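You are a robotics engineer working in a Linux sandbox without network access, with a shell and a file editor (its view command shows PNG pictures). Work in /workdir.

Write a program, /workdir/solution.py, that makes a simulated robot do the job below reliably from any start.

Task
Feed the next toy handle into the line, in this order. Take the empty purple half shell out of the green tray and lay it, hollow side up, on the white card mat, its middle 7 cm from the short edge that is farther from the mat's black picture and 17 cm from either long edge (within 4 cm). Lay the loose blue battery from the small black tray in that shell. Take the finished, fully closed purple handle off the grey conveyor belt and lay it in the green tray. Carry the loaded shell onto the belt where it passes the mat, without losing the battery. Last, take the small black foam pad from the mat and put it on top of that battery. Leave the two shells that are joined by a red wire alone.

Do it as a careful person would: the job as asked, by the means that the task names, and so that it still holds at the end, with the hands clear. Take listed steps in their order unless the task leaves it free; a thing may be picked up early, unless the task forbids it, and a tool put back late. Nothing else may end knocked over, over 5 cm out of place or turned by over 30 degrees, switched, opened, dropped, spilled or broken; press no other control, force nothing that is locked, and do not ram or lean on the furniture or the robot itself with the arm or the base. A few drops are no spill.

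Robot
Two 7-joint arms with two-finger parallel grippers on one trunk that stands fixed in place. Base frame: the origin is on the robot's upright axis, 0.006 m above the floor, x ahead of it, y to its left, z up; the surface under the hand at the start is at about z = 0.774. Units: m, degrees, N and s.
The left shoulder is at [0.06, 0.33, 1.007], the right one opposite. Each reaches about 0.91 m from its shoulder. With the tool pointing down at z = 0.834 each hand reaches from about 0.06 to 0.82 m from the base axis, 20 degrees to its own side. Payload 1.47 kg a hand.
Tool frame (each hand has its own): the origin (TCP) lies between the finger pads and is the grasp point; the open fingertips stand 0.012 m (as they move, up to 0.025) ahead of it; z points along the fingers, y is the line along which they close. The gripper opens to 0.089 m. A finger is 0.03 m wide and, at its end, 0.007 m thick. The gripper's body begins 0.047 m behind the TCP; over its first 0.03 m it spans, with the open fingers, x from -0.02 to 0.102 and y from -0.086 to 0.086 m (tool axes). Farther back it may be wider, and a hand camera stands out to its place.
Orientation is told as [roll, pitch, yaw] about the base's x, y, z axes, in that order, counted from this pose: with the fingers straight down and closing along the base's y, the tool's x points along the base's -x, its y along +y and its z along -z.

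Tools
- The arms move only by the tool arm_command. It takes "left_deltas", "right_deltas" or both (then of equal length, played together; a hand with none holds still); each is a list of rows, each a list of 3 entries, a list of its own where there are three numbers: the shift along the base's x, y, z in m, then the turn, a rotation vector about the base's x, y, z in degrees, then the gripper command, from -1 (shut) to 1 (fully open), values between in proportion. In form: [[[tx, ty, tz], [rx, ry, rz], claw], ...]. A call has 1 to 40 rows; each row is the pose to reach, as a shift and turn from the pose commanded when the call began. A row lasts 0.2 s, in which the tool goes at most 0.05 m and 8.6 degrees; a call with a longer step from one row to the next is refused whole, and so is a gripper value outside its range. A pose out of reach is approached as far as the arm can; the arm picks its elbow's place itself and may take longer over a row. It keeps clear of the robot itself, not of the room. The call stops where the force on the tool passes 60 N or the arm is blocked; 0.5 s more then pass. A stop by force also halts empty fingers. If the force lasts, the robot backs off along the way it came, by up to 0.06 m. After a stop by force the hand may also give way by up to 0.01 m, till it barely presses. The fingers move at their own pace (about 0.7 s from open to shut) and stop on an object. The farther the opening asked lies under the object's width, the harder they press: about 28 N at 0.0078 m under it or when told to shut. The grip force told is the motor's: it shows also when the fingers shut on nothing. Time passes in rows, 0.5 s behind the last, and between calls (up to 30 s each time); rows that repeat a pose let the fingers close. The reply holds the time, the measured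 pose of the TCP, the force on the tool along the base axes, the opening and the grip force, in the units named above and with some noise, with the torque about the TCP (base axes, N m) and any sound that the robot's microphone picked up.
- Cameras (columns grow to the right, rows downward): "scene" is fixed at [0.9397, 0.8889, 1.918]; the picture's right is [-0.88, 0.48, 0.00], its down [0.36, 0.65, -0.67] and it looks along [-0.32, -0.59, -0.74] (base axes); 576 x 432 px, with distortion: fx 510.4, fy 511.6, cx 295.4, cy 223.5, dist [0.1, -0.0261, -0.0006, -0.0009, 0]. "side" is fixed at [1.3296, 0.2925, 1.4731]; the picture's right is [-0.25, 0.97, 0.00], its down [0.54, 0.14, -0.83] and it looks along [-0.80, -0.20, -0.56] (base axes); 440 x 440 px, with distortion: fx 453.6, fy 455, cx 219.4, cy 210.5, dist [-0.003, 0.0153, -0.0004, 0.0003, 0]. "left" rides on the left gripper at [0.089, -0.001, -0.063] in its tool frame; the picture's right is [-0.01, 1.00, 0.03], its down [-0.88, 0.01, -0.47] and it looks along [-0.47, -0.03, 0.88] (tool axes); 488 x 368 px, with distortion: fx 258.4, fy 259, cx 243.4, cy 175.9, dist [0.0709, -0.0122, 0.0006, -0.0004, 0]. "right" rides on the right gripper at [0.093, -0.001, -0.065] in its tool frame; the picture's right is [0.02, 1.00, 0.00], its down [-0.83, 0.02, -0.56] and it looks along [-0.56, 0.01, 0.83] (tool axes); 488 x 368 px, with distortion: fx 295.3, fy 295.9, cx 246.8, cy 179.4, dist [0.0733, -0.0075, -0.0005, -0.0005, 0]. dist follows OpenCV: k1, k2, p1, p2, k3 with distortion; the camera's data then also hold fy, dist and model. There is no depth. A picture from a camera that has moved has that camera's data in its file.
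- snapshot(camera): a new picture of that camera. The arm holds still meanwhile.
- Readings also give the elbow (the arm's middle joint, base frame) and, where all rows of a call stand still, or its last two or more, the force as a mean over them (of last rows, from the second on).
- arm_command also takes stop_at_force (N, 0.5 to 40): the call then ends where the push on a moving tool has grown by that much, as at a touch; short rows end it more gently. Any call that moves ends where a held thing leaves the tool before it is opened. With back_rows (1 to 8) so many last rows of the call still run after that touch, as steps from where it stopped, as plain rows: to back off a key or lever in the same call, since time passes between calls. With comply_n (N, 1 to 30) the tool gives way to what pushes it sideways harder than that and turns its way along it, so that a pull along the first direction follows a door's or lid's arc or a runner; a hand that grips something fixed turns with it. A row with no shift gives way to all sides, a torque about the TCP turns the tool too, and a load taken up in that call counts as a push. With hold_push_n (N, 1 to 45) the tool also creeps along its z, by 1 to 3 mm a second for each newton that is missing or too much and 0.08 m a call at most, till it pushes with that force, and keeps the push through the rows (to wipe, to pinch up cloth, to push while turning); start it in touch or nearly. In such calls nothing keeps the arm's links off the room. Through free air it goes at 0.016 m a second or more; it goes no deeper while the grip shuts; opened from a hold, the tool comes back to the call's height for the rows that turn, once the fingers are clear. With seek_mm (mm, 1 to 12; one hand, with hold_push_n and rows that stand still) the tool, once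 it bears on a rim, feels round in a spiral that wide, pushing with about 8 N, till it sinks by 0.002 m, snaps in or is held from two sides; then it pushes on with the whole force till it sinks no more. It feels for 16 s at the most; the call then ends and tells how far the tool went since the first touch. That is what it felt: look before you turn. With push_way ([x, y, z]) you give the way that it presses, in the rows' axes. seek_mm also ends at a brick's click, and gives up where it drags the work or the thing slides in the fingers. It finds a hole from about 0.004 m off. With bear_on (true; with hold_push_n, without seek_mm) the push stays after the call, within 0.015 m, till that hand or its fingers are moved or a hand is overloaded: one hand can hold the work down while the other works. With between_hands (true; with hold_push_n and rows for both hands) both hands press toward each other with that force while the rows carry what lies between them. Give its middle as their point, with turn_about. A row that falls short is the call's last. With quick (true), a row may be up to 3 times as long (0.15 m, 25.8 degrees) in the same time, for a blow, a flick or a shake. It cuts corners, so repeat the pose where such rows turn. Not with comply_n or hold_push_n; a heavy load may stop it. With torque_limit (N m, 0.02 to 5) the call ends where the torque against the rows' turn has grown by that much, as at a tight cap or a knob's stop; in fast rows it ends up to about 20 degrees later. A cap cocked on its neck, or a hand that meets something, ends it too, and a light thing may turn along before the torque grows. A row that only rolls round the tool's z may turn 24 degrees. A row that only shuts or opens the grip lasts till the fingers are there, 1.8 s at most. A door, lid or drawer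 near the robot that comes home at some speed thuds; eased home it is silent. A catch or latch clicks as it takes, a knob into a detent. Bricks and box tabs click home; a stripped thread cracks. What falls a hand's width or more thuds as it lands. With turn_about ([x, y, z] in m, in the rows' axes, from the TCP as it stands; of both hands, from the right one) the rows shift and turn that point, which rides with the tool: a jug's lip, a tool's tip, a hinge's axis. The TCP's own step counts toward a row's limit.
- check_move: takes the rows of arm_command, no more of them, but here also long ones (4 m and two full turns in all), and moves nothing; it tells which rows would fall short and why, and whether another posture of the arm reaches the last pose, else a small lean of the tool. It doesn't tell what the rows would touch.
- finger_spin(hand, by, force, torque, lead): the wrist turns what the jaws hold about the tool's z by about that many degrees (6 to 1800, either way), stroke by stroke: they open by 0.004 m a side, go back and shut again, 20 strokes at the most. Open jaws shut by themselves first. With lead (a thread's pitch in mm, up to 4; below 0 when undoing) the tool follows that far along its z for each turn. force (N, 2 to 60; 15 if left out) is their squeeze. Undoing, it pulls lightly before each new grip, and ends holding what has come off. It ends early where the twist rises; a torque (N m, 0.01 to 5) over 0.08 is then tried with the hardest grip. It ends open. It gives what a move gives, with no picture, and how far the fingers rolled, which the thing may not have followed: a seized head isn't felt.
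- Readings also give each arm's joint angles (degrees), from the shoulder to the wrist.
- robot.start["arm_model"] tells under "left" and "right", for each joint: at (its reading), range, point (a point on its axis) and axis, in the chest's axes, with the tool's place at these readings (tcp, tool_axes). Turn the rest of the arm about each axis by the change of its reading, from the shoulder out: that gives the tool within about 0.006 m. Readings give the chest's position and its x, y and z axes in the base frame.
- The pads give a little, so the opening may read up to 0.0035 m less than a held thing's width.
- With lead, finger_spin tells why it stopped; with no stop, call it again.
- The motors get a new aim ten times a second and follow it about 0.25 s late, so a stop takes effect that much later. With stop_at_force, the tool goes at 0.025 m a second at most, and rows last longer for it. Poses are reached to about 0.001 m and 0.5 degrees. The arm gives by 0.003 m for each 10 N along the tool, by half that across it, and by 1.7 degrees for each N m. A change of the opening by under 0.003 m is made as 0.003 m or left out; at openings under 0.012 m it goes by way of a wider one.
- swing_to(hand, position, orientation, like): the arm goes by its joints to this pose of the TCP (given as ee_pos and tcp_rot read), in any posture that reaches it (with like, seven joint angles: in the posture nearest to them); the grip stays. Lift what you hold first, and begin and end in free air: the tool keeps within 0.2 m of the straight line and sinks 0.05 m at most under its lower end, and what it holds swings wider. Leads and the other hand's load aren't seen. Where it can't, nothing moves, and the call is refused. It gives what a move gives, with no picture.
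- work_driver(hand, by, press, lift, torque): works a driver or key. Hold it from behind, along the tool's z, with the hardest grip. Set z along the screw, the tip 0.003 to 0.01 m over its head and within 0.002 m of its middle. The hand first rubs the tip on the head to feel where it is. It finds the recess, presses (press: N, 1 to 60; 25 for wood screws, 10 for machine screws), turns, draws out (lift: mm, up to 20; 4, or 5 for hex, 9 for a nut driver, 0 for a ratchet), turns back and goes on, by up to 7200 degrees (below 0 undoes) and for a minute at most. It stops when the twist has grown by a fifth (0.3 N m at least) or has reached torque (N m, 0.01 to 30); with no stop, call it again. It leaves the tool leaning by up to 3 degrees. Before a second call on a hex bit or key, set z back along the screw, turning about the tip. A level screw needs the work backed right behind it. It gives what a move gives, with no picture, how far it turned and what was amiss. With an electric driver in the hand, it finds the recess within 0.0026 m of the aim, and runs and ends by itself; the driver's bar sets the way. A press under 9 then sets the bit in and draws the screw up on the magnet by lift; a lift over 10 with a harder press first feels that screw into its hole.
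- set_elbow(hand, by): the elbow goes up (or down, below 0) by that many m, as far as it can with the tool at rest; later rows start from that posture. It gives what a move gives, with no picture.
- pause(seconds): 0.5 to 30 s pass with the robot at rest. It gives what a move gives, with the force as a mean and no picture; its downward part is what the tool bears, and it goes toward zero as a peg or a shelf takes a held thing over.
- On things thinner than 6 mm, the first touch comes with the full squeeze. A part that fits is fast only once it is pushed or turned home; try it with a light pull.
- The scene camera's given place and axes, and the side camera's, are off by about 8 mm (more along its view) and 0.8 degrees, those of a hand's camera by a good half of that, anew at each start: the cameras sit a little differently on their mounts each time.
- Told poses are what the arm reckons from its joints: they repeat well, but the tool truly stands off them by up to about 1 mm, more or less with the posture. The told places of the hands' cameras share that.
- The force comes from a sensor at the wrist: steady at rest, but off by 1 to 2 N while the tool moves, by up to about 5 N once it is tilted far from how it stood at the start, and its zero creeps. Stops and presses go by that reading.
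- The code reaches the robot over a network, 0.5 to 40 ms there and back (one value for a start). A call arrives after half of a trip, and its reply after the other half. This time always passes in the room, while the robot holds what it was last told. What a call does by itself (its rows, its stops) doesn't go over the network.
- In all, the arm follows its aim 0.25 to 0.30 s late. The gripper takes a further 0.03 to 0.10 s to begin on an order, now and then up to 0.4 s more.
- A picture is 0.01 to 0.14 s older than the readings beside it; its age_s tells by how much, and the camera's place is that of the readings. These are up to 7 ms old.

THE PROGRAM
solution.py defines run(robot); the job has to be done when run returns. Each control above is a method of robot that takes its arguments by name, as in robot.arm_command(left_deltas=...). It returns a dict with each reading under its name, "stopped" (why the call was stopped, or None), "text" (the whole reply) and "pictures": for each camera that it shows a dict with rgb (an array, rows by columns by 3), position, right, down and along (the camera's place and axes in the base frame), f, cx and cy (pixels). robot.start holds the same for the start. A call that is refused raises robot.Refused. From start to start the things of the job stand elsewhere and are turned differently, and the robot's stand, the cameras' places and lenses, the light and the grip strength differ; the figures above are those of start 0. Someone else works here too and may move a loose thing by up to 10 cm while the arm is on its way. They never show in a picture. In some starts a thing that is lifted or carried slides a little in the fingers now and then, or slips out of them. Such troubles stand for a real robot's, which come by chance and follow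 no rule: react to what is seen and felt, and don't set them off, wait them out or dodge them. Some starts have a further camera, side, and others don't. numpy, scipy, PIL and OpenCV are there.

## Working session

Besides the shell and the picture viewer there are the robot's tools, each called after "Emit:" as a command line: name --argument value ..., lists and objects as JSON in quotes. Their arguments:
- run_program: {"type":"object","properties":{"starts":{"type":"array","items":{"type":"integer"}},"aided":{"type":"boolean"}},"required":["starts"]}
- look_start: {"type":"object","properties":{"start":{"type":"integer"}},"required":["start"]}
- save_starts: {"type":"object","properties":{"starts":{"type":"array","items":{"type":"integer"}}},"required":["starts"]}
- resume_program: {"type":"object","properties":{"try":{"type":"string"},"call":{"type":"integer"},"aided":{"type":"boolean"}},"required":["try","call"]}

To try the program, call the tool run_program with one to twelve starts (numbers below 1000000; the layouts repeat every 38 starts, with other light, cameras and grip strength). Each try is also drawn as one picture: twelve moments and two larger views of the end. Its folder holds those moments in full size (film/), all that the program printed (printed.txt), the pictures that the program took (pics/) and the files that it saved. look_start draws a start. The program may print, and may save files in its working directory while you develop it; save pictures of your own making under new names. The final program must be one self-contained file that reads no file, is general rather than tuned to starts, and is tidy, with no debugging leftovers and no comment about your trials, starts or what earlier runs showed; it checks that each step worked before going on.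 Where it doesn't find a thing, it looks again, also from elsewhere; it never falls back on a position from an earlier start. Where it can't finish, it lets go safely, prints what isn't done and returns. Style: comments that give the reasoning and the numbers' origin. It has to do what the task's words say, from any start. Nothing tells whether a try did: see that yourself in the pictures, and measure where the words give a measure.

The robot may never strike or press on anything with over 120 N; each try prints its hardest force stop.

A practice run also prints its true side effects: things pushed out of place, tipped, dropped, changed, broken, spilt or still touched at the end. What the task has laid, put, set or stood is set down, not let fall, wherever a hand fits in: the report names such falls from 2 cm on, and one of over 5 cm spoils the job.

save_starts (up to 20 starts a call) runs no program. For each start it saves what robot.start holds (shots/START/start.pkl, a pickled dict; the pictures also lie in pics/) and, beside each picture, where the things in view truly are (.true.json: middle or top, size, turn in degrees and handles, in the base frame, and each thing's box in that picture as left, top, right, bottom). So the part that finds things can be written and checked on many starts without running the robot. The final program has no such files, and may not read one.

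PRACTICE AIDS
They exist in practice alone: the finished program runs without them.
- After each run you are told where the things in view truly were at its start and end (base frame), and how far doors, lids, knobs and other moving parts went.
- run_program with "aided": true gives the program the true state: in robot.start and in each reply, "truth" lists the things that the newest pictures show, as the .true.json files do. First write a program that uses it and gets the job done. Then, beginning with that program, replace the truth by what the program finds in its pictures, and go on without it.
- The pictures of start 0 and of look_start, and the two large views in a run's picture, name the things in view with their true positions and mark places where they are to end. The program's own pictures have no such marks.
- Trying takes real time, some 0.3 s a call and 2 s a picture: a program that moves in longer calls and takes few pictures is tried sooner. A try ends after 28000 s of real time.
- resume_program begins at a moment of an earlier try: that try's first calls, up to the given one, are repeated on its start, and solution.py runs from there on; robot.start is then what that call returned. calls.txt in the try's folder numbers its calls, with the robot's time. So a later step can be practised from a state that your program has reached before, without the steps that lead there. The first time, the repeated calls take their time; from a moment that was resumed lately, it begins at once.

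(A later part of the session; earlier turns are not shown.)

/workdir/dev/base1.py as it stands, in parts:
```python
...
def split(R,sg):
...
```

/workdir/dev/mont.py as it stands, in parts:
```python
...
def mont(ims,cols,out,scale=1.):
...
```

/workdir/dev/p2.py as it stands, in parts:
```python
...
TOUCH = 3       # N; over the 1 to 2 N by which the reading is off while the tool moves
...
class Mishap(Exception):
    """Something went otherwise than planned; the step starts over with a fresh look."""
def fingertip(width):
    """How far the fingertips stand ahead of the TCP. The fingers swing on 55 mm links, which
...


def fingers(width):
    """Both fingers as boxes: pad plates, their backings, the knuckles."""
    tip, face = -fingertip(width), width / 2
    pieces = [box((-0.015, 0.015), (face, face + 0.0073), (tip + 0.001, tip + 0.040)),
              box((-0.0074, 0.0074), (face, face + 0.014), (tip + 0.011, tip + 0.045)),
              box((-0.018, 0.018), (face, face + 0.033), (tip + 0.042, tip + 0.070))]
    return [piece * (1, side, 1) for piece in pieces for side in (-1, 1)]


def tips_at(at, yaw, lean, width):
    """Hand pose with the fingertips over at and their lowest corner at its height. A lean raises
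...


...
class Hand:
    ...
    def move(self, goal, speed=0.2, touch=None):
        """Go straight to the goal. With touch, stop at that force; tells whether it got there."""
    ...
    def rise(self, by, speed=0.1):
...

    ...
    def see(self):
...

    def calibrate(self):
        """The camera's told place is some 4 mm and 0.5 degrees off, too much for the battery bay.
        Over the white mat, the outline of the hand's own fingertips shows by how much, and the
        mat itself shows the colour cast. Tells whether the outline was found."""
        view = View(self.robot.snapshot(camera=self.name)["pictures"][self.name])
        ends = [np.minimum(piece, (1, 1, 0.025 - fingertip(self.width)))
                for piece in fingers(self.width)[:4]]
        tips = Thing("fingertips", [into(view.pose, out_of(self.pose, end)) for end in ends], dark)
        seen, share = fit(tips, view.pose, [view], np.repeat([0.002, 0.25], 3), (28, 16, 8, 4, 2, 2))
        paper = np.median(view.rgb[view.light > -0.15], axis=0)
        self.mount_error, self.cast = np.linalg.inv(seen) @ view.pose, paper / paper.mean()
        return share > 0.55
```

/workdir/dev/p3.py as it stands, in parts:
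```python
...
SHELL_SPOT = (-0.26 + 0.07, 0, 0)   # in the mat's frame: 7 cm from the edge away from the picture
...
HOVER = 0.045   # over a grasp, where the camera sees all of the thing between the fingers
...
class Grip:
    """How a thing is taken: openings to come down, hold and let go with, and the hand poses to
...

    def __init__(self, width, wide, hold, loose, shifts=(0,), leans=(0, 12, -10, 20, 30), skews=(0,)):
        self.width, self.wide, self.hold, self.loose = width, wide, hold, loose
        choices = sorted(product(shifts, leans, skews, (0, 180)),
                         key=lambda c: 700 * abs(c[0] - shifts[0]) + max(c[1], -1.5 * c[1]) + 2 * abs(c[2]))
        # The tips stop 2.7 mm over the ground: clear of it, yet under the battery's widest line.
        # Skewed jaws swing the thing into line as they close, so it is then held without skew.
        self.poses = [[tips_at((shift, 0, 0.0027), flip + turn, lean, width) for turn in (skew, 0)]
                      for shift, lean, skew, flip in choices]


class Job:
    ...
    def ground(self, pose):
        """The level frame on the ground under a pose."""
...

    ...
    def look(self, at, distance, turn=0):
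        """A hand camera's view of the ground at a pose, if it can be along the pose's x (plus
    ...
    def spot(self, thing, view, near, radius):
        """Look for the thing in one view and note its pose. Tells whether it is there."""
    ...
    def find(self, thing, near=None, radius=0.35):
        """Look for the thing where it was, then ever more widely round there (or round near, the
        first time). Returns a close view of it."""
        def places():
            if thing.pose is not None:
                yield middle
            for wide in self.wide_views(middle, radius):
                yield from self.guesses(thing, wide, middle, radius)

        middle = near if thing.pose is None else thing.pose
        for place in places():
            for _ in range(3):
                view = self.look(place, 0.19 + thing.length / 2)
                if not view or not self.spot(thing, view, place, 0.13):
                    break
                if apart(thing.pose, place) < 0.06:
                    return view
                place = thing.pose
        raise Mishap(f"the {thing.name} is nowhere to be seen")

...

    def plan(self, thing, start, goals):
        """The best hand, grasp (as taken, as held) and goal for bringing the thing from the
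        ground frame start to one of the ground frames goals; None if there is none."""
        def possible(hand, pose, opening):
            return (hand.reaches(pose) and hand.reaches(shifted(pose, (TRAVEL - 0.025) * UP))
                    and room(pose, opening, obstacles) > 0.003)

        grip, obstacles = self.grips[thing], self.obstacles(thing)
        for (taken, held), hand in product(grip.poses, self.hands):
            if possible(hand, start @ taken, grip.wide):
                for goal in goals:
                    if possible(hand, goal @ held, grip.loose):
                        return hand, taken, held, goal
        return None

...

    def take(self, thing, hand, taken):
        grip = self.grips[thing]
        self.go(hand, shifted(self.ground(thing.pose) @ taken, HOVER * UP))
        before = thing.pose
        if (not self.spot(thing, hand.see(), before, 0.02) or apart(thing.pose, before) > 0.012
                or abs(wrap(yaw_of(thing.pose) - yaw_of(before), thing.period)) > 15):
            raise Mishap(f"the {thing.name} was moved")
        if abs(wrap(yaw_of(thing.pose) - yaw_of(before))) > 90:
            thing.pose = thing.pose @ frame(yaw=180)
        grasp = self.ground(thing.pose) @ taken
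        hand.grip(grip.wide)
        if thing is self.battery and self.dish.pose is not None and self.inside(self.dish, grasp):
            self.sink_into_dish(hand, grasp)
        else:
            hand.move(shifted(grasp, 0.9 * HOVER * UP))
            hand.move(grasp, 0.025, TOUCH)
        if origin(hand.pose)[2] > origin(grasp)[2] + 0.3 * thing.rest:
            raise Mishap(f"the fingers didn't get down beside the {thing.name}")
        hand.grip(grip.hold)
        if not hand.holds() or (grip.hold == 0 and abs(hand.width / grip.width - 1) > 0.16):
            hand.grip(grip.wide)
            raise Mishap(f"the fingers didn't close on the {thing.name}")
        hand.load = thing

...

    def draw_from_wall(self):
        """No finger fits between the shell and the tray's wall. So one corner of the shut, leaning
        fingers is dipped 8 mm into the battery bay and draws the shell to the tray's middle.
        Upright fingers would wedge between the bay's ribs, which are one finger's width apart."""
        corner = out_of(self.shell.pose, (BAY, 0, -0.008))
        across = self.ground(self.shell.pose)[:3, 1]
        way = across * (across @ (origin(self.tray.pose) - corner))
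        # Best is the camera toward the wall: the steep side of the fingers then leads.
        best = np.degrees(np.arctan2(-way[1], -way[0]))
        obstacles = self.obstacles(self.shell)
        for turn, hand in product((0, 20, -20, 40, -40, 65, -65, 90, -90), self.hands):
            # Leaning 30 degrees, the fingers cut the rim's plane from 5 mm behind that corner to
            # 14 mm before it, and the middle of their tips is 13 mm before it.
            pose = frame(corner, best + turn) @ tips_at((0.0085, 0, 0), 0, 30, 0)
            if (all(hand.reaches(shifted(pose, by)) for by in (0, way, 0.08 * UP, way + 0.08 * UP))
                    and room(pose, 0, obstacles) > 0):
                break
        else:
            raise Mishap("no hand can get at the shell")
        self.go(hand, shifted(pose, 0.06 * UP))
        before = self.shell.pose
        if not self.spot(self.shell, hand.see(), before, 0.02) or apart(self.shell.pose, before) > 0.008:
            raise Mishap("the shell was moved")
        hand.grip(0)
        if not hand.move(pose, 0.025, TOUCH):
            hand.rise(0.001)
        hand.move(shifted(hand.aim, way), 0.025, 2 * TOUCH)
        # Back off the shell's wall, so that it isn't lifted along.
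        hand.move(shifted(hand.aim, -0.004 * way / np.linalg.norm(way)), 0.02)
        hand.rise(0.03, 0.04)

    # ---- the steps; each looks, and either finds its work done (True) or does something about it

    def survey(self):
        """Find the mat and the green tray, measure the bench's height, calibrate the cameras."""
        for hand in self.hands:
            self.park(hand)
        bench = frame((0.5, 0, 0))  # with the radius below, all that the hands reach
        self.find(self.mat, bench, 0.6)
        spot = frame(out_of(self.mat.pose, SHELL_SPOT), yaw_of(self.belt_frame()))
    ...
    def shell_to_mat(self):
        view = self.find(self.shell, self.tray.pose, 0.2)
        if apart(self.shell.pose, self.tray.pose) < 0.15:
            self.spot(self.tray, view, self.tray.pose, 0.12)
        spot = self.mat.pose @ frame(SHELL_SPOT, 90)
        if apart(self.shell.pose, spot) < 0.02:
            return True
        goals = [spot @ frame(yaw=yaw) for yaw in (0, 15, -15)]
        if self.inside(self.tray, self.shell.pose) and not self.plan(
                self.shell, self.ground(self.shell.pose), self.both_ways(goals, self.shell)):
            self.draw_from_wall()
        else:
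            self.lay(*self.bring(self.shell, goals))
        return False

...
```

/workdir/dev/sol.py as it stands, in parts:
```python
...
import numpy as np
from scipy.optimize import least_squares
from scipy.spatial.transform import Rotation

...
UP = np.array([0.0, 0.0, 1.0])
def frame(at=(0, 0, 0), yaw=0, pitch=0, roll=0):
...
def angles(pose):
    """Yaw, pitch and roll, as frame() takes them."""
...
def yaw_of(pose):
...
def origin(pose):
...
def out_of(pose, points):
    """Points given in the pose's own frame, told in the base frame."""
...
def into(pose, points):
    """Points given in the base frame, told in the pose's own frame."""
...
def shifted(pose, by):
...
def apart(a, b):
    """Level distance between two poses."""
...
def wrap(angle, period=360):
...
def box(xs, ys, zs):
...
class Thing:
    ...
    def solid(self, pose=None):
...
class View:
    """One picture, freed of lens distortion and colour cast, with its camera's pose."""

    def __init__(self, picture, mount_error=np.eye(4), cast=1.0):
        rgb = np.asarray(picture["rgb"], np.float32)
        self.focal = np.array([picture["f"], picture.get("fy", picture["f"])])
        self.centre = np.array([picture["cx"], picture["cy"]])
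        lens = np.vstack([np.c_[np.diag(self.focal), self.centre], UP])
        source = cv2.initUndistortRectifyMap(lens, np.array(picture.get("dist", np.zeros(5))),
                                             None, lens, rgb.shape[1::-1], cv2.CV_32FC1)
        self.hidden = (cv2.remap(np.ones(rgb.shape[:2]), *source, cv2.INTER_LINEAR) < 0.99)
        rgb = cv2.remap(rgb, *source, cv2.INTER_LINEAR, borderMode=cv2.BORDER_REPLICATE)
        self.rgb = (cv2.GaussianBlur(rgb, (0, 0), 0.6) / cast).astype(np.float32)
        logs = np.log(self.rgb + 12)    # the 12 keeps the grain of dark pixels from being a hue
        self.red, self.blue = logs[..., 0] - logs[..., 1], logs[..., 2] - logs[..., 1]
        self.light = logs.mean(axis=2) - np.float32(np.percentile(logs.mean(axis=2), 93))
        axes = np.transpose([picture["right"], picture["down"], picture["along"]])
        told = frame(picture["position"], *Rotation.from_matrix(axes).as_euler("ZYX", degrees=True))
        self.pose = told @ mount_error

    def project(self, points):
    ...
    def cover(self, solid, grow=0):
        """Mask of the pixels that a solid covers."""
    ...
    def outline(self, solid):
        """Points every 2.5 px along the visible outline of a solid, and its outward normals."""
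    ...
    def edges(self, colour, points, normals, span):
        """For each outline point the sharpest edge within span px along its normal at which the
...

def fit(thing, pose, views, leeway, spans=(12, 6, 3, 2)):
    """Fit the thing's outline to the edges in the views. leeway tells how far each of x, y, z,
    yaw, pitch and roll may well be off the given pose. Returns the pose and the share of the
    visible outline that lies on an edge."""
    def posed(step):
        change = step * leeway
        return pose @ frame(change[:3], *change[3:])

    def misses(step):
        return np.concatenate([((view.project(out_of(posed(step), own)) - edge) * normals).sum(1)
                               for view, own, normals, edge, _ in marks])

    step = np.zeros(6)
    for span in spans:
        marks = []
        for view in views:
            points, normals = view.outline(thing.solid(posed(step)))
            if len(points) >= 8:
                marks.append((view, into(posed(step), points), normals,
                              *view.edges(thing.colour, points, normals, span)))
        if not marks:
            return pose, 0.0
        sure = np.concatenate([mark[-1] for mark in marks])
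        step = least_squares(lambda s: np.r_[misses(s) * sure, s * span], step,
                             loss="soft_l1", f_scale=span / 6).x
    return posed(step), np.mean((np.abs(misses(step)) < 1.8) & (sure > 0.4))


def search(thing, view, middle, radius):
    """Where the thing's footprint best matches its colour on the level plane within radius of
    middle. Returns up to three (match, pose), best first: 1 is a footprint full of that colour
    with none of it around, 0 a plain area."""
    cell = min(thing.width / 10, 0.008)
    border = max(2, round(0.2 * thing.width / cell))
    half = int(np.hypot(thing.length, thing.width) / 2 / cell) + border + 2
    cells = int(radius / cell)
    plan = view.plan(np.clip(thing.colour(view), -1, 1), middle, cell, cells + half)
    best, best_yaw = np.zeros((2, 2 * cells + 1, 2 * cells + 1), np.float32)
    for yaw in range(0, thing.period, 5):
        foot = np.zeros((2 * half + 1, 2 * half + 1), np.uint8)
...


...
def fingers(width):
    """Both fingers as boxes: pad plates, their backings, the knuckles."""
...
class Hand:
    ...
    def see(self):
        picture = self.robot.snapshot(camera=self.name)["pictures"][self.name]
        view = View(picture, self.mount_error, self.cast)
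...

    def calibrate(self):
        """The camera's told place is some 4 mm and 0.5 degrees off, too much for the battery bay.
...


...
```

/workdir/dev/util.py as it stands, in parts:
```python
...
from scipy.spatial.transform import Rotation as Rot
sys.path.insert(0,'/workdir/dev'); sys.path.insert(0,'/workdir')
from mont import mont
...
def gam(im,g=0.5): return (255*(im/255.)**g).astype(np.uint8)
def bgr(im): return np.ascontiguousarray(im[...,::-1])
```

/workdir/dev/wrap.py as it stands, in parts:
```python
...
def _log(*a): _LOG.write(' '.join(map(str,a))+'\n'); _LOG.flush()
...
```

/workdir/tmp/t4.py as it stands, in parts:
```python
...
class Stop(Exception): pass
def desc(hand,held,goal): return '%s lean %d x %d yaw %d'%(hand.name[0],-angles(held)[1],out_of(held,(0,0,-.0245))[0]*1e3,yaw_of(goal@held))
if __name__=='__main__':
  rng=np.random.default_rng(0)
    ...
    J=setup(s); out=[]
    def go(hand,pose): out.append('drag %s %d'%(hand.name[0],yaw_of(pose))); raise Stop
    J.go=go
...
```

```bash
cd /workdir && head -95 runs/009_start2/log.txt | cut -c1-170
cat > dev/sv.py <<'EOF'
"""sv.py cols scale run:idx,idx ... -> tmp/a.png with fitted outlines"""
import sys; sys.path.insert(0,'/workdir/dev')
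from util import *
from sol import *
def load(d): return pickle.load(open(f'/workdir/runs/{d}/log.pkl','rb'))
def view(e):
    c,t,d=e
    if 'hand' not in d: return View(d['pictures'][c])
    v=View(d['pictures'][c],d['mount_error'],d['cast'])
    if 'calibrate' not in t: v.hidden|=v.cover([out_of(d['hand'],p) for p in fingers(d['width'])],3)
    return v
def draw(v,solids,k=2,g=.7):
    im=bgr(gam(np.clip(v.rgb,0,255),g)); im=cv2.resize(im,None,fx=k,fy=k,interpolation=cv2.INTER_CUBIC)
    for sol,col in solids:
        for p in v.project(v.outline(sol)[0]): cv2.circle(im,tuple(np.round((p*k+(k-1)/2)*16).astype(int)),18,col,-1,shift=4)
    return im
if __name__=='__main__':
    ims=[]
    for spec in sys.argv[3:]:
        d,ks=spec.split(':'); L=load(d)
        for k in map(int,ks.split(',')):
            im=draw(view(L[k]),[(f[1],(0,255,255)) for f in L[k][2]['fits']]); cv2.putText(im,f'{d} {k} {L[k][1]}',(5,25),0,0.8,(0,0,255),2); ims.append(im)
    mont(ims,int(sys.argv[1]),'/workdir/tmp/a.png',float(sys.argv[2])/2)
EOF
python3 dev/sv.py 4 0.8 009_start2:3,4,5,6,8,9,10,11
```

```text
snap 0 left __init__/__init__
snap 1 right __init__/__init__
  l 4.9 n 21 [0.4181, 0.2669, 1.0452] [-23   0   0] w 0.0888 0.2 F [0.1, 0.0, -0.1] q [ 34 -24 -20 126  -8  77  -6]  
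  l 6.3 n 4 [0.4197, 0.274, 1.0472] [0 0 0] w 0.0888 0.1 F [0.1, 0.0, 0.0] q [ 31 -24 -18 126  -7  77  16]  
  l 9.3 n 12 [0.2796, 0.6503, 1.0466] [0 0 0] w 0.0888 0.0 F [0.0, 0.0, -0.3] q [ 18 -38 -55 120 -30  85 -28]  
  r 14.1 n 21 [0.4225, -0.2255, 1.042] [23  0  0] w 0.0888 0.1 F [-0.4, 0.0, 0.5] q [ 38 -21 -18 124  -7  76  -1]  
  r 15.4 n 4 [0.4205, -0.2375, 1.0467] [0 0 0] w 0.0888 0.0 F [0.0, -0.1, -0.1] q [ 33 -22 -16 125  -6  76  20]  
  r 18.4 n 12 [0.2795, -0.6505, 1.0468] [0 0 0] w 0.0888 0.1 F [0.3, 0.0, 0.3] q [ 20 -40 -56 120 -32  86 -26]  
snap 2 scene survey/find/find/wide_views/fixed_views
    search mat 0.71 [0.372 0.28 ] 0.47 [0.348 0.536] 0.36 [0.38  0.024]
  l 22.0 n 14 [0.3732, 0.1637, 1.1166] [-85   0   0] w 0.0888 0.0 F [-0.1, 0.0, -0.1] q [ 52 -25 -18 115  -8  89 -50]  
snap 3 left survey/find/find/look
    search mat 0.51 [0.38  0.272]
    fit mat q 0.84 [0.3827 0.271  0.7805] [93.9  0.2  1.3] err [-0.  -0.7 -6.5] -0.1
  l 25.4 n 13 [0.3959, 0.0815, 0.8838] [4 0 0] w 0.0888 0.1 F [-0.2, 0.1, 0.1] q [ 42  -3  -5 135  -1  48  41]  
  l 26.3 n 2 [0.3958, 0.0818, 0.851] [4 0 0] w 0.0888 0.0 F [0.1, 0.0, 0.2] q [ 41   0  -5 138   0  42  41]  
  l 27.7 n 2 [0.3957, 0.0818, 0.8511] [4 0 0] w 0.0396 0.0 F [0.0, 0.1, 0.3] q [ 41   0  -5 138   0  42  41]  
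snap 4 left survey/calibrate
    fit fingertips q 0.70 [0.4804 0.0853 0.9079] [-91.5  -1.2 148.1]
  l 28.8 n 2 [0.3954, 0.0821, 0.8301] [4 0 0] w 0.0396 0.0 F [0.0, 0.0, 0.0] q [ 41   3  -5 139   0  38  40]  
  l 30.1 n 2 [0.3962, 0.0814, 0.8301] [4 0 0] w 0.0 19.4 F [0.0, 0.1, 0.0] q [ 41   3  -5 138   0  38  40]  
  l 32.7 n 20 [0.3956, 0.081, 0.8107] [4 0 0] w 0.0 17.8 F [0.1, 0.0, 0.7] q [ 41   6  -4 139   0  35  40] T TOUCH
  l 33.9 n 3 [0.3953, 0.0814, 0.8305] [4 0 0] w 0.0 19.6 F [-0.1, 0.2, -0.1] q [ 41   3  -4 139   0  38  40]  
  l 35.5 n 5 [0.3959, 0.0817, 0.8963] [4 0 0] w 0.0 19.5 F [-0.2, 0.1, -0.2] q [ 41  -5  -4 134  -1  50  41]  
  l 38.7 n 13 [0.3813, 0.1557, 1.1291] [-86   0   0] w 0.0 19.0 F [-0.1, 0.1, -0.3] q [ 49 -21 -16 110  -6  90 -52]  
  l 40.2 n 2 [0.3813, 0.1558, 1.1292] [-86   0   0] w 0.0888 0.2 F [-0.2, 0.0, -0.1] q [ 49 -21 -16 110  -6  90 -52]  
snap 5 left survey/find/find/look
    search mat 0.50 [0.383 0.263]
    fit mat q 0.88 [0.383  0.2704 0.7855] [93.9  0.3  1. ] err [-0.7 -1.  -1.5] -0.1
  l 43.4 n 12 [0.4199, 0.2429, 1.0463] [0 0 0] w 0.0888 0.1 F [-0.2, 0.0, -0.1] q [ 28 -22 -12 125  -4  77  18]  
  l 46.3 n 12 [0.2801, 0.6508, 1.0468] [0 0 0] w 0.0888 0.0 F [0.2, 0.1, 0.0] q [ 16 -36 -54 120 -29  84 -30]  
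  r 51.1 n 20 [0.3953, 0.0818, 0.8963] [4 0 0] w 0.0888 0.1 F [0.1, 0.1, 0.1] q [ 45  16   6 109  -3  55  49]  
  r 52.2 n 3 [0.3959, 0.0814, 0.8564] [4 0 0] w 0.0888 0.0 F [0.1, -0.2, 0.4] q [ 48  19   3 112  -2  50  48]  
  r 53.6 n 2 [0.3958, 0.0814, 0.8566] [4 0 0] w 0.0403 0.0 F [-0.1, -0.2, 0.5] q [ 48  19   3 112  -2  50  48]  
snap 6 right survey/calibrate
    fit fingertips q 0.72 [0.4867 0.0898 0.9184] [-89.3  -5.9 144.6]
  r 54.7 n 2 [0.3955, 0.0809, 0.8353] [4 0 0] w 0.0403 0.0 F [0.3, -0.1, 0.2] q [ 48  21   3 113  -2  47  48]  
  r 56.1 n 2 [0.3955, 0.081, 0.8354] [4 0 0] w 0.0 18.0 F [0.3, -0.1, 0.2] q [ 48  21   3 113  -2  47  48]  
  r 59.1 n 20 [0.3958, 0.0815, 0.8111] [4 0 0] w 0.0 17.8 F [0.3, 0.1, 0.8] q [ 48  24   3 113  -2  43  49] T TOUCH
  r 60.3 n 3 [0.3957, 0.0814, 0.8311] [4 0 0] w 0.0 17.9 F [0.6, -0.1, 0.0] q [ 48  21   3 113  -2  46  49]  
snap 7 scene survey/find/find/wide_views/fixed_views
    search green tray 0.66 [ 0.428 -0.272] 0.36 [ 0.308 -0.28 ] 0.25 [ 0.548 -0.264]
  r 61.9 n 5 [0.3953, 0.082, 0.8964] [4 0 0] w 0.0 17.8 F [0.3, 0.0, 0.1] q [ 48  16   4 109  -2  55  48]  
  r 64.7 n 11 [0.4937, -0.2531, 0.9962] [0 0 1] w 0.0 18.6 F [0.3, -0.1, 0.1] q [ 25  -7 -14 120  -1  67  11]  
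  r 66.5 n 2 [0.4937, -0.2529, 0.9961] [0 0 0] w 0.0888 0.1 F [0.3, 0.0, 0.0] q [ 25  -7 -14 120  -1  67  11]  
snap 8 right survey/find/find/look
    search green tray 0.61 [ 0.412 -0.272] 0.27 [ 0.3  -0.32] 0.19 [ 0.532 -0.264]
    fit green tray q 0.94 [ 0.4122 -0.2704  0.8295] [ 3.3 -0.4  0. ] err [ 1.3  0.6 -0.5] 0.3
KEY STEP survey True t 66.5
  r 67.8 n 3 [0.5204, -0.2465, 1.0693] [0 0 0] w 0.0888 0.1 F [0.2, -0.1, 0.2] q [ 24  -2 -14 103   0  79  11]  
snap 9 right shell_to_mat/find/find/wide_views/look
    search shell 0.71 [ 0.427 -0.211] 0.25 [ 0.341 -0.214] 0.23 [ 0.513 -0.214]
  r 69.4 n 5 [0.4718, -0.1892, 0.9622] [5 0 1] w 0.0888 0.0 F [0.3, -0.1, 0.2] q [ 28  -6  -9 125   0  61  14]  
snap 10 right shell_to_mat/find/find/look
    search shell 0.72 [ 0.423 -0.211] 0.26 [ 0.509 -0.203] 0.24 [ 0.334 -0.211]
    fit shell q 0.93 [ 0.4219 -0.2102  0.8007] [ 3.2 -2.5  0.1] err [ 0.4  0.8 -3.6] 0.2
    search green tray 0.47 [ 0.412 -0.27 ] 0.26 [ 0.292 -0.302] 0.18 [ 0.532 -0.262]
    fit green tray q 0.96 [ 0.412  -0.2701  0.8292] [ 3.2 -0.3 -0. ] err [ 1.   0.9 -0.8] 0.2
  r 73.4 n 16 [0.4334, -0.2128, 0.8969] [ 93 -30   0] w 0.0888 0.0 F [0.8, 1.7, 0.7] q [  52  -13  -48  143   27   49 -106]  
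  r 74.3 n 2 [0.4337, -0.2134, 0.8816] [ 93 -30   0] w 0.0888 0.1 F [0.6, 1.6, 1.1] q [  53  -11  -49  143   30   47 -110]  
snap 11 right shell_to_mat/draw_from_wall
    search shell 0.69 [ 0.426 -0.21 ]
    fit shell q 0.70 [ 0.4226 -0.2106  0.8016] [ 3.4 -2.5  0.1] err [ 1.   0.4 -2.7] 0.4
  r 76.0 n 2 [0.4336, -0.2133, 0.8816] [ 93 -30   0] w 0.0 19.3 F [0.7, 1.6, 1.1] q [  53  -11  -49  143   30   47 -110]  
  r 79.4 n 14 [0.4339, -0.2138, 0.8217] [ 93 -30   0] w 0.0 18.3 F [0.9, 0.1, 1.9] q [  55    3  -50  144   49   45 -127] T 
  r 81.5 n 13 [0.4351, -0.2418, 0.8231] [ 93 -30   0] w 0.0 17.8 F [1.3, 1.0, 3.8] q [  52    3  -52  143   47   48 -129] T TOUCH
  r 82.7 n 3 [0.4351, -0.2383, 0.8226] [ 93 -30   0] w 0.0 17.6 F [1.1, -0.4, 3.8] q [  52    3  -52  143   47   47 -129]  
  r 84.2 n 5 [0.4349, -0.2374, 0.8516] [ 93 -30   0] w 0.0 18.1 F [0.6, 1.7, 0.7] q [  52   -4  -51  144   38   47 -121]  
  r 85.6 n 4 [0.4348, -0.2377, 0.8954] [ 93 -30   0] w 0.0 17.4 F [0.8, 1.5, 0.8] q [  49  -13  -48  142   27   51 -110]  
  r 89.4 n 16 [0.4687, -0.1897, 0.9614] [3 0 0] w 0.0 18.1 F [0.4, 0.0, 0.2] q [ 26  -7  -6 125  -1  62  16]  
  r 91.2 n 2 [0.4686, -0.1898, 0.9613] [3 0 0] w 0.0888 0.1 F [0.3, 0.0, 0.4] q [ 26  -7  -6 125  -1  62  16]  
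snap 12 right shell_to_mat/find/find/look
    search shell 0.74 [ 0.452 -0.241] 0.27 [ 0.471 -0.155] 0.24 [ 0.426 -0.323]
    fit shell q 0.69 [ 0.4509 -0.2441  0.8036] [-102.1   -2.5   -5.4] err [  3.1  -7.6 -21.7] 6.9
    fit shell q 0.80 [ 0.4596 -0.2465  0.8228] [-110.8   16.4   -6.6] err [ 2.6  1.4 -2.5] -1.8
    search green tray 0.47 [ 0.412 -0.27 ] 0.27 [ 0.292 -0.302] 0.18 [ 0.316 -0.166]
    fit green tray q 0.93 [ 0.4118 -0.27    0.8291] [ 3.3 -0.3  0. ] err [ 0.8 -0.1 -0.9] 0.3
  r 95.1 n 16 [0.4579, -0.2503, 0.8948] [-111    0    0] w 0.0888 0.0 F [0.3, 0.0, 0.4] q [ 14  -7  -3 137   0  50 123]  
  r 96.1 n 2 [0.4573, -0.2508, 0.8572] [-111    0    0] w 0.0888 0.0 F [0.4, 0.1, 0.2] q [ 14  -2  -3 140   0  43 122]  
snap 13 right shell_to_mat/bring/take
    search shell 0.57 [ 0.463 -0.239]
    fit shell q 0.43 [ 0.4592 -0.2409  0.8033] [69.  -2.1  0. ] err [ -2.6  -0.8 -22. ] 178.0
    fit shell q 0.51 [ 0.4597 -0.2439  0.8234] [67.3 -1.7  3. ] err [ 0.1  0.7 -1.9] 176.3
KEY PRINT Trying again: the shell was moved
  r 97.5 n 3 [0.4581, -0.2505, 0.8955] [-111    0    0] w 0.0888 0.0 F [0.4, 0.3, 0.2] q [ 14  -7  -2 137   0  50 122]  
  r 98.8 n 4 [0.4584, -0.2955, 0.9615] [-111    0    0] w 0.0888 0.0 F [0.2, -0.1, 0.2] q [ 14 -13  -8 132  -2  61 118]  
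snap 14 right shell_to_mat/find/find/look
    search shell 0.71 [ 0.46  -0.243] 0.46 [ 0.49  -0.161] 0.22 [ 0.433 -0.325]
    fit shell q 0.77 [ 0.4603 -0.2424  0.8035] [-111.    -2.1    0. ] err [ -1.6   0.7 -21.8] -2.0
    search green tray 0.51 [ 0.42 -0.27] 0.31 [ 0.3   -0.262]
    fit green tray q 0.90 [ 0.4103 -0.2713  0.8266] [3.2 0.  0.6] err [-0.8 -1.3 -3.4] 0.2
  r 100.3 n 4 [0.4581, -0.2459, 0.8957] [-111    0    0] w 0.0888 0.0 F [0.2, 0.1, 0.5] q [ 16  -7  -4 137  -1  50 123]  
  r 101.3 n 2 [0.4585, -0.2472, 0.8574] [-111    0    0] w 0.0888 0.1 F [0.3, -0.1, 0.5] q [ 16  -2  -4 140   0  43 123]  
snap 15 right shell_to_mat/bring/take
    search shell 0.57 [ 0.46  -0.242]
```

View /workdir/tmp/a.png

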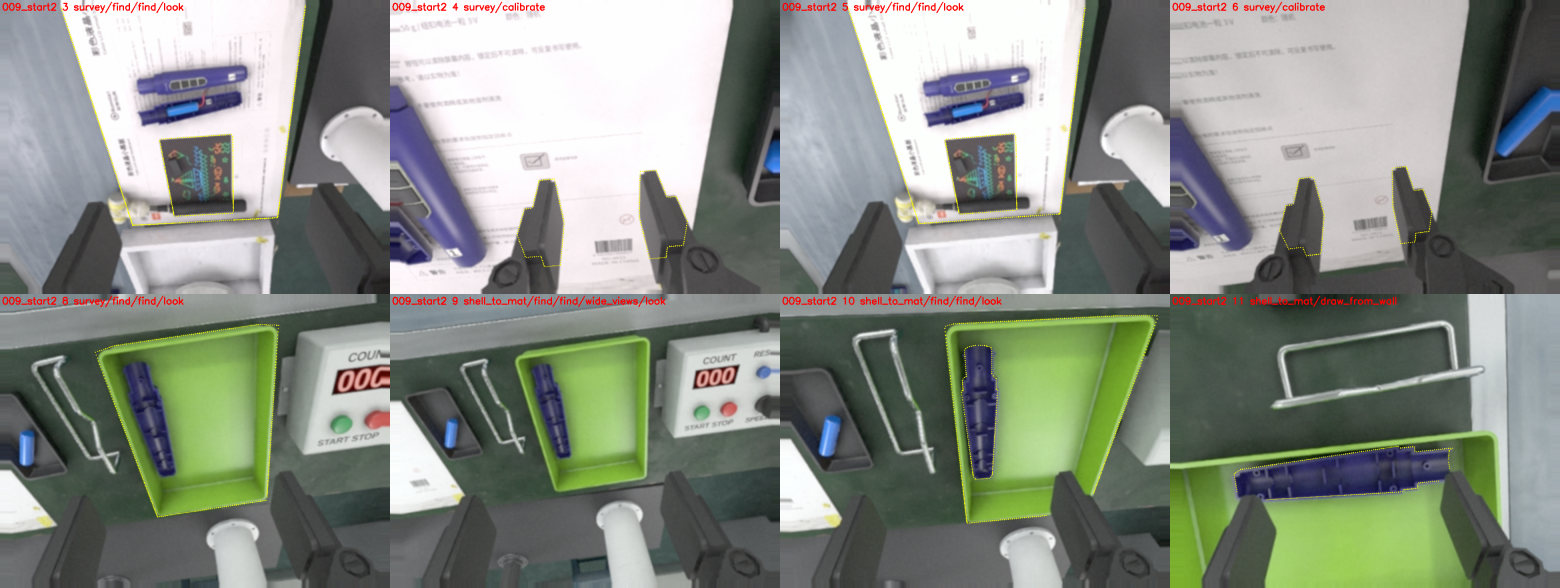

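```bash
cd /workdir && ls runs/009_start2/film; sed -n 38,56p runs/009_start2/calls.txt | cut -c1-100; grep -n "def run" -A32 runs/007_start1/solution.py | grep -n -i -B1 -A6 "0.045" | cut -c1-260
```

```text
00_0s.png
01_14s.png
02_25s.png
03_39s.png
04_52s.png
05_60s.png
06_73s.png
07_86s.png
08_97s.png
09_109s.png
10_122s.png
11_130s.png
38 66.5 s snapshot
39 67.8 s arm_command
40 67.8 s snapshot
41 69.4 s arm_command
42 69.5 s snapshot
43 73.4 s arm_command
44 74.3 s arm_command
45 74.4 s snapshot
46 76.0 s arm_command
47 79.4 s arm_command
48 81.5 s arm_command
49 82.7 s arm_command
50 84.2 s arm_command
51 85.6 s arm_command
52 89.4 s arm_command
53 91.2 s arm_command
54 91.2 s snapshot
55 95.1 s arm_command
56 96.1 s arm_command
22-78-        side=heading(y+90); side*=np.sign(side@(np.array(T['shell tray_top']['top'])-c))
23:79-        R.by(side*0.045,speed=0.04); R.by(-side*0.004,speed=0.04); R.by(0.04*UP,speed=0.05); R.grip(0.06); R.snap('shell')
24-80-        c,y=ctr(SH,0.005)
25-81-        R.move(c+0.07*UP,attitude(y)); R.move(c+0.028*UP,speed=0.05,stop_at_force=5); R.grip(0); R.by(0.07*UP); R.snap('held shell')
26-82-        R.move(goal+0.1*UP,attitude(near(my+90))); R.move(goal+0.04*UP); R.snap('held shell'); R.move(goal+0.025*UP,speed=0.01,stop_at_force=3)
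27-83-        R.grip(0.06); R.by(0.04*UP); R.snap('shell'); R.by(0.08*UP-0.02*heading(180)); R.snap('shell'); g.show(SH)
28-84-        c,y=ctr(BA)
29-85-        R.move(c+0.15*UP,attitude(y)); R.snap('battery'); R.move(c+0.075*UP); R.snap('battery'); R.grip(0.021); g.show(BA,'small parts tray')
30-86-        tc,ty=ctr('small parts tray'); cc=tc+heading(ty)*((c-tc)@heading(ty))
31:87-        R.move(c+0.045*UP)
32-88-        for k in range(4):
33-89-            q=c+(cc-c)*k/3; q[2]=R.aim[0][2]+0.001
```

```bash
cd /workdir && cat > dev/x1.py <<'EOF'
def _run(robot):
    robot.start={**robot.pause(seconds=0.5)}
    h=Hand(robot,'right')
    def show(tag):
        h.see(); t=_T['spare back shell']; _log('KEY',tag,t['centre'],t['yaw'],t['tilt'],t['foot_top_z'],'corner',np.round(out_of(h.pose,(-.015,0,-fingertip(0))),4),_LAST['right_wrist_force'])
    show('dip')
    for k in range(7):
        h.move(shifted(h.aim,(0,-.004,0)),0.02); show('drag')
    h.rise(0.01,0.02); show('up'); h.rise(0.02,0.04); show('up')
EOF
dev/mk wrap x1
```

```text
975 dev/sol.py
```

Emit:
resume_program --try "009_start2" --call 47 --aided true

```text
start 2: the program ran to its end; ended at 92 s after 21 calls; force stops 0; side effects: none; picture: runs/010_start2/film.png
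truly, at the start (base frame, m): spare back shell middle [0.422, -0.211, 0.795], turned -87.0 degrees; card mat top [0.382, 0.271, 0.787], turned -86.0 degrees; spare battery middle [0.409, -0.038, 0.794], turned -117.0 degrees; finished handle number eleven middle [0.723, 0.138, 0.801], turned -46.0 degrees; shell tray top [0.411, -0.271, 0.787], turned -87.0 degrees; conveyor belt top [0.709, 0.237, 0.784], turned -88.0 degrees; foam pad middle [0.422, 0.365, 0.792]; wire tool rest middle [0.449, -0.123, 0.812], turned -83.0 degrees; toy handle number one power button middle [0.412, 0.199, 0.81], slid to -0.0 (shut 0.0, open 0.001); toy handle number one mode button middle [0.397, 0.197, 0.809], slid to -0.0 (shut 0.0, open 0.001); toy handle number one plus button middle [0.384, 0.195, 0.808], slid to -0.0 (shut 0.0, open 0.001); toy handle number one minus button middle [0.37, 0.194, 0.808], slid to -0.0 (shut 0.0, open 0.001); front shell middle [0.39, 0.196, 0.798], turned -83.0 degrees; battery middle [0.403, 0.243, 0.798], turned -79.0 degrees; small parts tray middle [0.426, -0.042, 0.794], turned -84.0 degrees; toy handle number one middle [0.391, 0.24, 0.794], turned -79.0 degrees
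truly, at the end (base frame, m): spare back shell middle [0.421, -0.226, 0.795], turned -86.0 degrees; card mat top [0.382, 0.271, 0.787], turned -86.0 degrees; spare battery middle [0.409, -0.038, 0.794], turned -117.0 degrees; finished handle number eleven middle [0.723, 0.138, 0.801], turned -46.0 degrees; shell tray top [0.411, -0.27, 0.787], turned -87.0 degrees; conveyor belt top [0.709, 0.237, 0.784], turned -88.0 degrees; foam pad middle [0.422, 0.365, 0.792]; shell tray middle [0.411, -0.27, 0.808], turned -87.0 degrees; wire tool rest middle [0.449, -0.123, 0.812], turned -83.0 degrees; start button middle [0.436, -0.429, 0.853], slid to -0.0 (shut 0.0, open 0.004); small parts tray middle [0.426, -0.042, 0.794], turned -84.0 degrees; stop button middle [0.437, -0.469, 0.853], slid to -0.0 (shut 0.0, open 0.004); crumpled wad of tape middle [0.243, 0.537, 0.838], turned -16.0 degrees; round parts dish middle [0.368, 0.785, 0.843], turned -88.0 degrees; foam tray middle [0.376, 0.663, 0.811], turned -85.0 degrees; reset button middle [0.489, -0.502, 0.853], slid to -0.0 (shut 0.0, open 0.004)
truly, parts that move: toy handle number one power button slides from 0 (shut) to 1 (open) mm: -0 at the start, -0 to -0 on the way, -0 at the end; toy handle number one mode button slides from 0 (shut) to 1 (open) mm: -0 at the start, -0 to -0 on the way, -0 at the end; toy handle number one plus button slides from 0 (shut) to 1 (open) mm: -0 at the start, -0 to -0 on the way, -0 at the end; toy handle number one minus button slides from 0 (shut) to 1 (open) mm: -0 at the start, -0 to -0 on the way, -0 at the end; start button slides from 0 (shut) to 4 (open) mm: -0 at the start, -0 to -0 on the way, -0 at the end; stop button slides from 0 (shut) to 4 (open) mm: -0 at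 the start, -0 to -0 on the way, -0 at the end; main switch turns from -45 (shut) to 45 (open) degrees: 45 at the start, 45 to 45 on the way, 45 at the end; direction switch turns from -30 (shut) to 30 (open) degrees: -30 at the start, -30 to -30 on the way, -30 at the end
```

```bash
cd /workdir && d=$(ls runs | tail -1); grep KEY runs/$d/log.txt; python3 dev/sv.py 3 1.2 $d:1,2,3,5,8,10
```

```text
KEY dip [0.422, -0.211, 0.795] -87.0 3 [0.781, 0.808] corner [ 0.4338 -0.2144  0.7932] [0.9, 0.1, 1.9]
KEY drag [0.422, -0.211, 0.795] -87.0 2 [0.781, 0.808] corner [ 0.4338 -0.2182  0.7932] [0.6, 1.7, 1.2]
KEY drag [0.422, -0.212, 0.795] -87.0 7 [0.779, 0.81] corner [ 0.4339 -0.2222  0.7932] [0.8, 1.6, 1.1]
KEY drag [0.422, -0.213, 0.795] -87.0 14 [0.777, 0.812] corner [ 0.4339 -0.2259  0.7936] [0.7, 2.0, 2.5]
KEY drag [0.422, -0.216, 0.795] -86.0 18 [0.777, 0.814] corner [ 0.4338 -0.2299  0.7942] [1.0, 2.7, 3.7]
KEY drag [0.422, -0.22, 0.795] -86.0 18 [0.776, 0.814] corner [ 0.4339 -0.2339  0.7944] [1.1, 3.0, 3.5]
KEY drag [0.422, -0.224, 0.795] -86.0 19 [0.776, 0.814] corner [ 0.434  -0.2379  0.7945] [0.8, 3.1, 4.2]
KEY drag [0.422, -0.228, 0.795] -86.0 19 [0.776, 0.814] corner [ 0.4334 -0.2417  0.7945] [1.0, 3.0, 4.5]
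KEY up [0.421, -0.226, 0.795] -86.0 5 [0.78, 0.809] corner [ 0.4336 -0.2423  0.8035] [0.6, 1.6, 1.0]
KEY up [0.421, -0.226, 0.795] -86.0 2 [0.781, 0.808] corner [ 0.4335 -0.2425  0.8234] [0.4, 1.7, 0.8]
```

View /workdir/tmp/a.png

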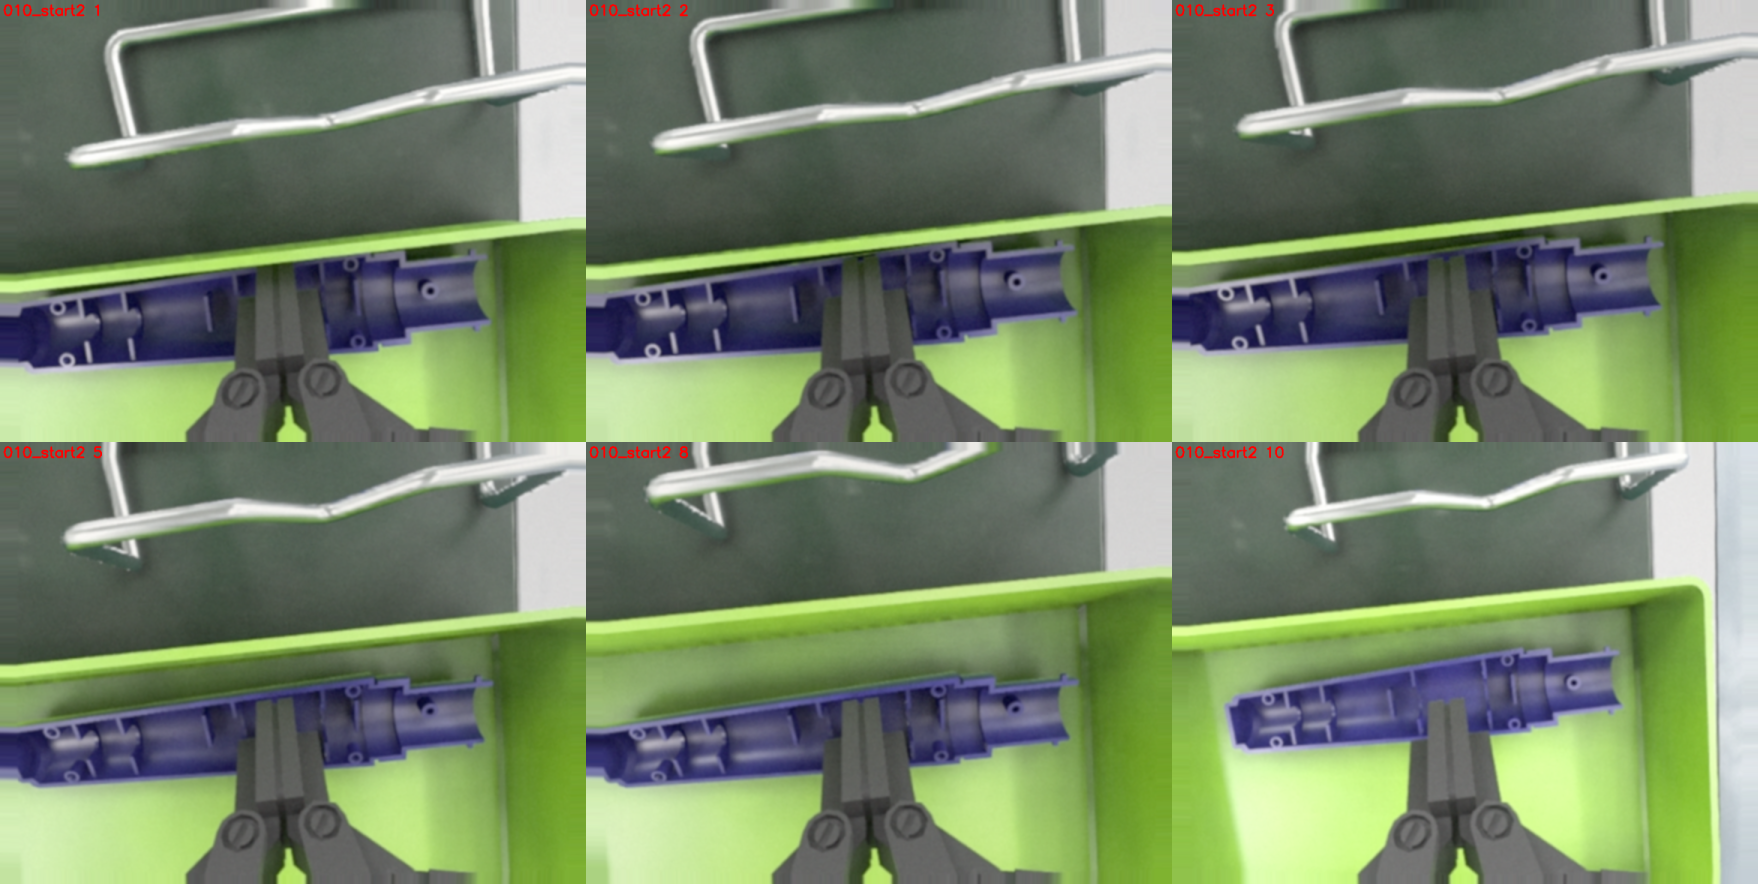

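```bash
cd /workdir && cat > dev/ed.py <<'EOF'
class F:
    def __init__(s,n): s.p=f'/workdir/dev/{n}.py'; s.t=open(s.p).read()
    def rep(s,a,b):
        assert s.t.count(a)==1,(s.t.count(a),a); s.t=s.t.replace(a,b); s.save(); return s
    def span(s,a,b,new):
        i=s.t.index(a); j=s.t.index(b,i) if b else len(s.t); s.t=s.t[:i]+new+s.t[j:]; s.save(); return s
    def save(s): open(s.p,'w').write(s.t)
EOF
cd dev && python3 - <<'EOF'
from ed import F
f=F('p1')
f.rep('from scipy.optimize import least_squares\n','')
f.span('def fit(','def search(','''def fit(thing, pose, views, leeway, spans=(12, 6, 3, 2)):
    """Fit the thing's outline to the edges in the views, looking for them within ever smaller
    spans (px). leeway tells how far each of x, y, z, yaw, pitch and roll may well be off the given
    pose; a seventh unknown takes up the blur that makes every outline a little wide or narrow.
    Returns the pose and the share of the visible outline that lies on an edge."""
    def posed(step):
        change = step[:6] * leeway
        return pose @ frame(change[:3], *change[3:])

    def misses(step):
        return np.concatenate([((view.project(out_of(posed(step), own)) - edge) * normals).sum(1)
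                               for view, own, normals, edge, _ in marks]) + 0.4 * step[6]

    step = np.zeros(7)
    for span in spans:
        marks = []
        for view in views:
            points, normals = view.outline(thing.solid(posed(step)))
            if len(points) >= 8:
                marks.append((view, into(posed(step), points), normals,
                              *view.edges(thing.colour, points, normals, span)))
        if not marks:
            return pose, 0.0
        sure = np.concatenate([mark[-1] for mark in marks])
        for _ in range(4):
            # Gauss-Newton with Cauchy weights. Neighbouring points err alike, so all of them
            # together count as 40 measurements, each good to a quarter of the span.
            miss = misses(step)
            slopes = np.array([misses(step + 0.01 * unit) - miss for unit in np.eye(7)]) / 0.01
            weighted = slopes * sure / (1 + (3 * miss / span) ** 2) * 40 / len(miss) / (span / 4) ** 2
            step -= np.linalg.solve(weighted @ slopes.T + np.eye(7), weighted @ miss + step)
    return posed(step), np.mean((np.abs(misses(step)) < 1.8) & (sure > 0.4))


''')
f=F('p2')
f.rep('''              box((-0.018, 0.018), (face, face + 0.033), (tip + 0.042, tip + 0.070))]''','''              box((-0.018, 0.018), (face, face + 0.023), (tip + 0.039, tip + 0.070)),
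              box((-0.018, 0.018), (face, face + 0.033), (tip + 0.050, tip + 0.070))]''')
f.rep("np.repeat([0.002, 0.25], 3)","np.repeat([0.004, 0.45], 3)")
f=F('p3')
f.rep('''    def __init__(self, width, wide, hold, loose, shifts=(0,), leans=(0, 12, -10, 20, 30), skews=(0,)):''','''    def __init__(self, width, wide, hold, loose, shifts=(0,), leans=(0, 12, -10, 20, 30), skews=(0,),
                 height=0.0027):''').rep("tips_at((shift, 0, 0.0027)","tips_at((shift, 0, height)")
f.rep("def plan(self, thing, start, goals):","def plan(self, thing, start, goals, grip=None):").rep("grip, obstacles = self.grips[thing], self","grip, obstacles = grip or self.grips[thing], self")
f.span('    def take(self','        if thing is self.battery and self.dish','''    def hover(self, thing, hand, taken):
        """Go just over the grasp and see the thing once more; returns the grasp, brought up to date."""
        self.go(hand, shifted(self.ground(thing.pose) @ taken, HOVER * UP))
        before = thing.pose
        if (not self.spot(thing, hand.see(), before, 0.02) or apart(thing.pose, before) > 0.012
                or abs(wrap(yaw_of(thing.pose) - yaw_of(before), thing.period)) > 15):
            raise Mishap(f"the {thing.name} was moved")
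        if abs(wrap(yaw_of(thing.pose) - yaw_of(before))) > 90:
            thing.pose = thing.pose @ frame(yaw=180)
        return self.ground(thing.pose) @ taken

    def take(self, thing, hand, taken):
        grip, grasp = self.grips[thing], self.hover(thing, hand, taken)
        hand.grip(grip.wide)
''')
f.span('    def draw_from_wall','    # ---- the steps','''    def draw_from_wall(self):
        """No finger fits between the shell and the tray's wall, so the shell is first slid toward
        the tray's middle. The fingertips rest on a cross rib 2.5 mm under its rim, which keeps it
        from rolling. Parted by 9 mm they clear its walls, yet can't wedge in the rib's notch."""
        start, grip = self.ground(self.shell.pose), Grip(*[0.009] * 4, (0.002,), (0, 8, -8), height=0.014)
        off = into(start, origin(self.tray.pose))[1]
        plan = self.plan(self.shell, start, [start @ frame((0, part * off, 0)) for part in (0.9, 0.6)], grip)
        if not plan:
            raise Mishap("no hand can get at the shell")
        hand, taken, _, goal = plan
        pose = self.hover(self.shell, hand, taken)
        hand.grip(grip.hold)
        hand.move(shifted(pose, 0.012 * UP), 0.025, TOUCH)
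        hand.move(shifted(pose, -0.005 * UP), 0.008, TOUCH)
        if abs(origin(hand.pose)[2] - origin(pose)[2]) > 0.0045:
            raise Mishap("the fingers didn't come to rest in the shell")
        # 0.3 mm down presses with about 1 N; the tray's own weight then keeps it in place.
        hand.move(shifted(hand.aim, origin(goal) - origin(start) - 0.0003 * UP), 0.025, 3 * TOUCH)
        self.shell.pose = goal
        hand.rise(0.03, 0.04)

''')
f.rep("view = self.look(place, 0.19 + thing.length / 2)","view = self.look(place, 0.19 + thing.length / 2, 90 * (thing is self.mat))")
f.rep("spot = self.mat.pose @ frame(SHELL_SPOT, 90)","spot = self.ground(self.mat.pose @ frame(SHELL_SPOT, 90))")
s=open('../tmp/t4.py').read().replace("out.append('drag %s %d'%(hand.name[0],yaw_of(pose)))","out.append('drag %s %d %d'%(hand.name[0],yaw_of(pose),-angles(pose)[1]))"); open('../tmp/t4.py','w').write(s)
EOF
cd ..; dev/mk wrap padaid; python3 tmp/t4.py | egrep 'NO|RELAY|drag l|-[78] \|'
```

```text
975 dev/sol.py
0 drag r 10 -8 | l lean 11 x 4 yaw -3 | l lean 24 x 0 yaw -141 | lean 0 | belt 0.13 0.0
13 drag l 8 0 | r lean -10 x 4 yaw -1 | l lean 24 x 0 yaw -144 | lean 0 | belt 0.15 0.0
22 NODRAG | l lean 12 x 5 yaw 2 | l lean 14 x 0 yaw -98 | lean 0 | belt 0.15 0.0
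24 drag l -1 7 | l lean 12 x 5 yaw 0 | l lean 14 x 0 yaw -1 | lean 0 | belt 0.15 0.0
26 NODRAG | l lean 11 x 4 yaw -4 | l lean 35 x 0 yaw -104 | lean 0 | belt 0.10 0.0
37 drag r 2 -8 | l lean 0 x 5 yaw 2 | l lean 0 x 0 yaw 2 | lean 0 | belt 0.15 0.0
```

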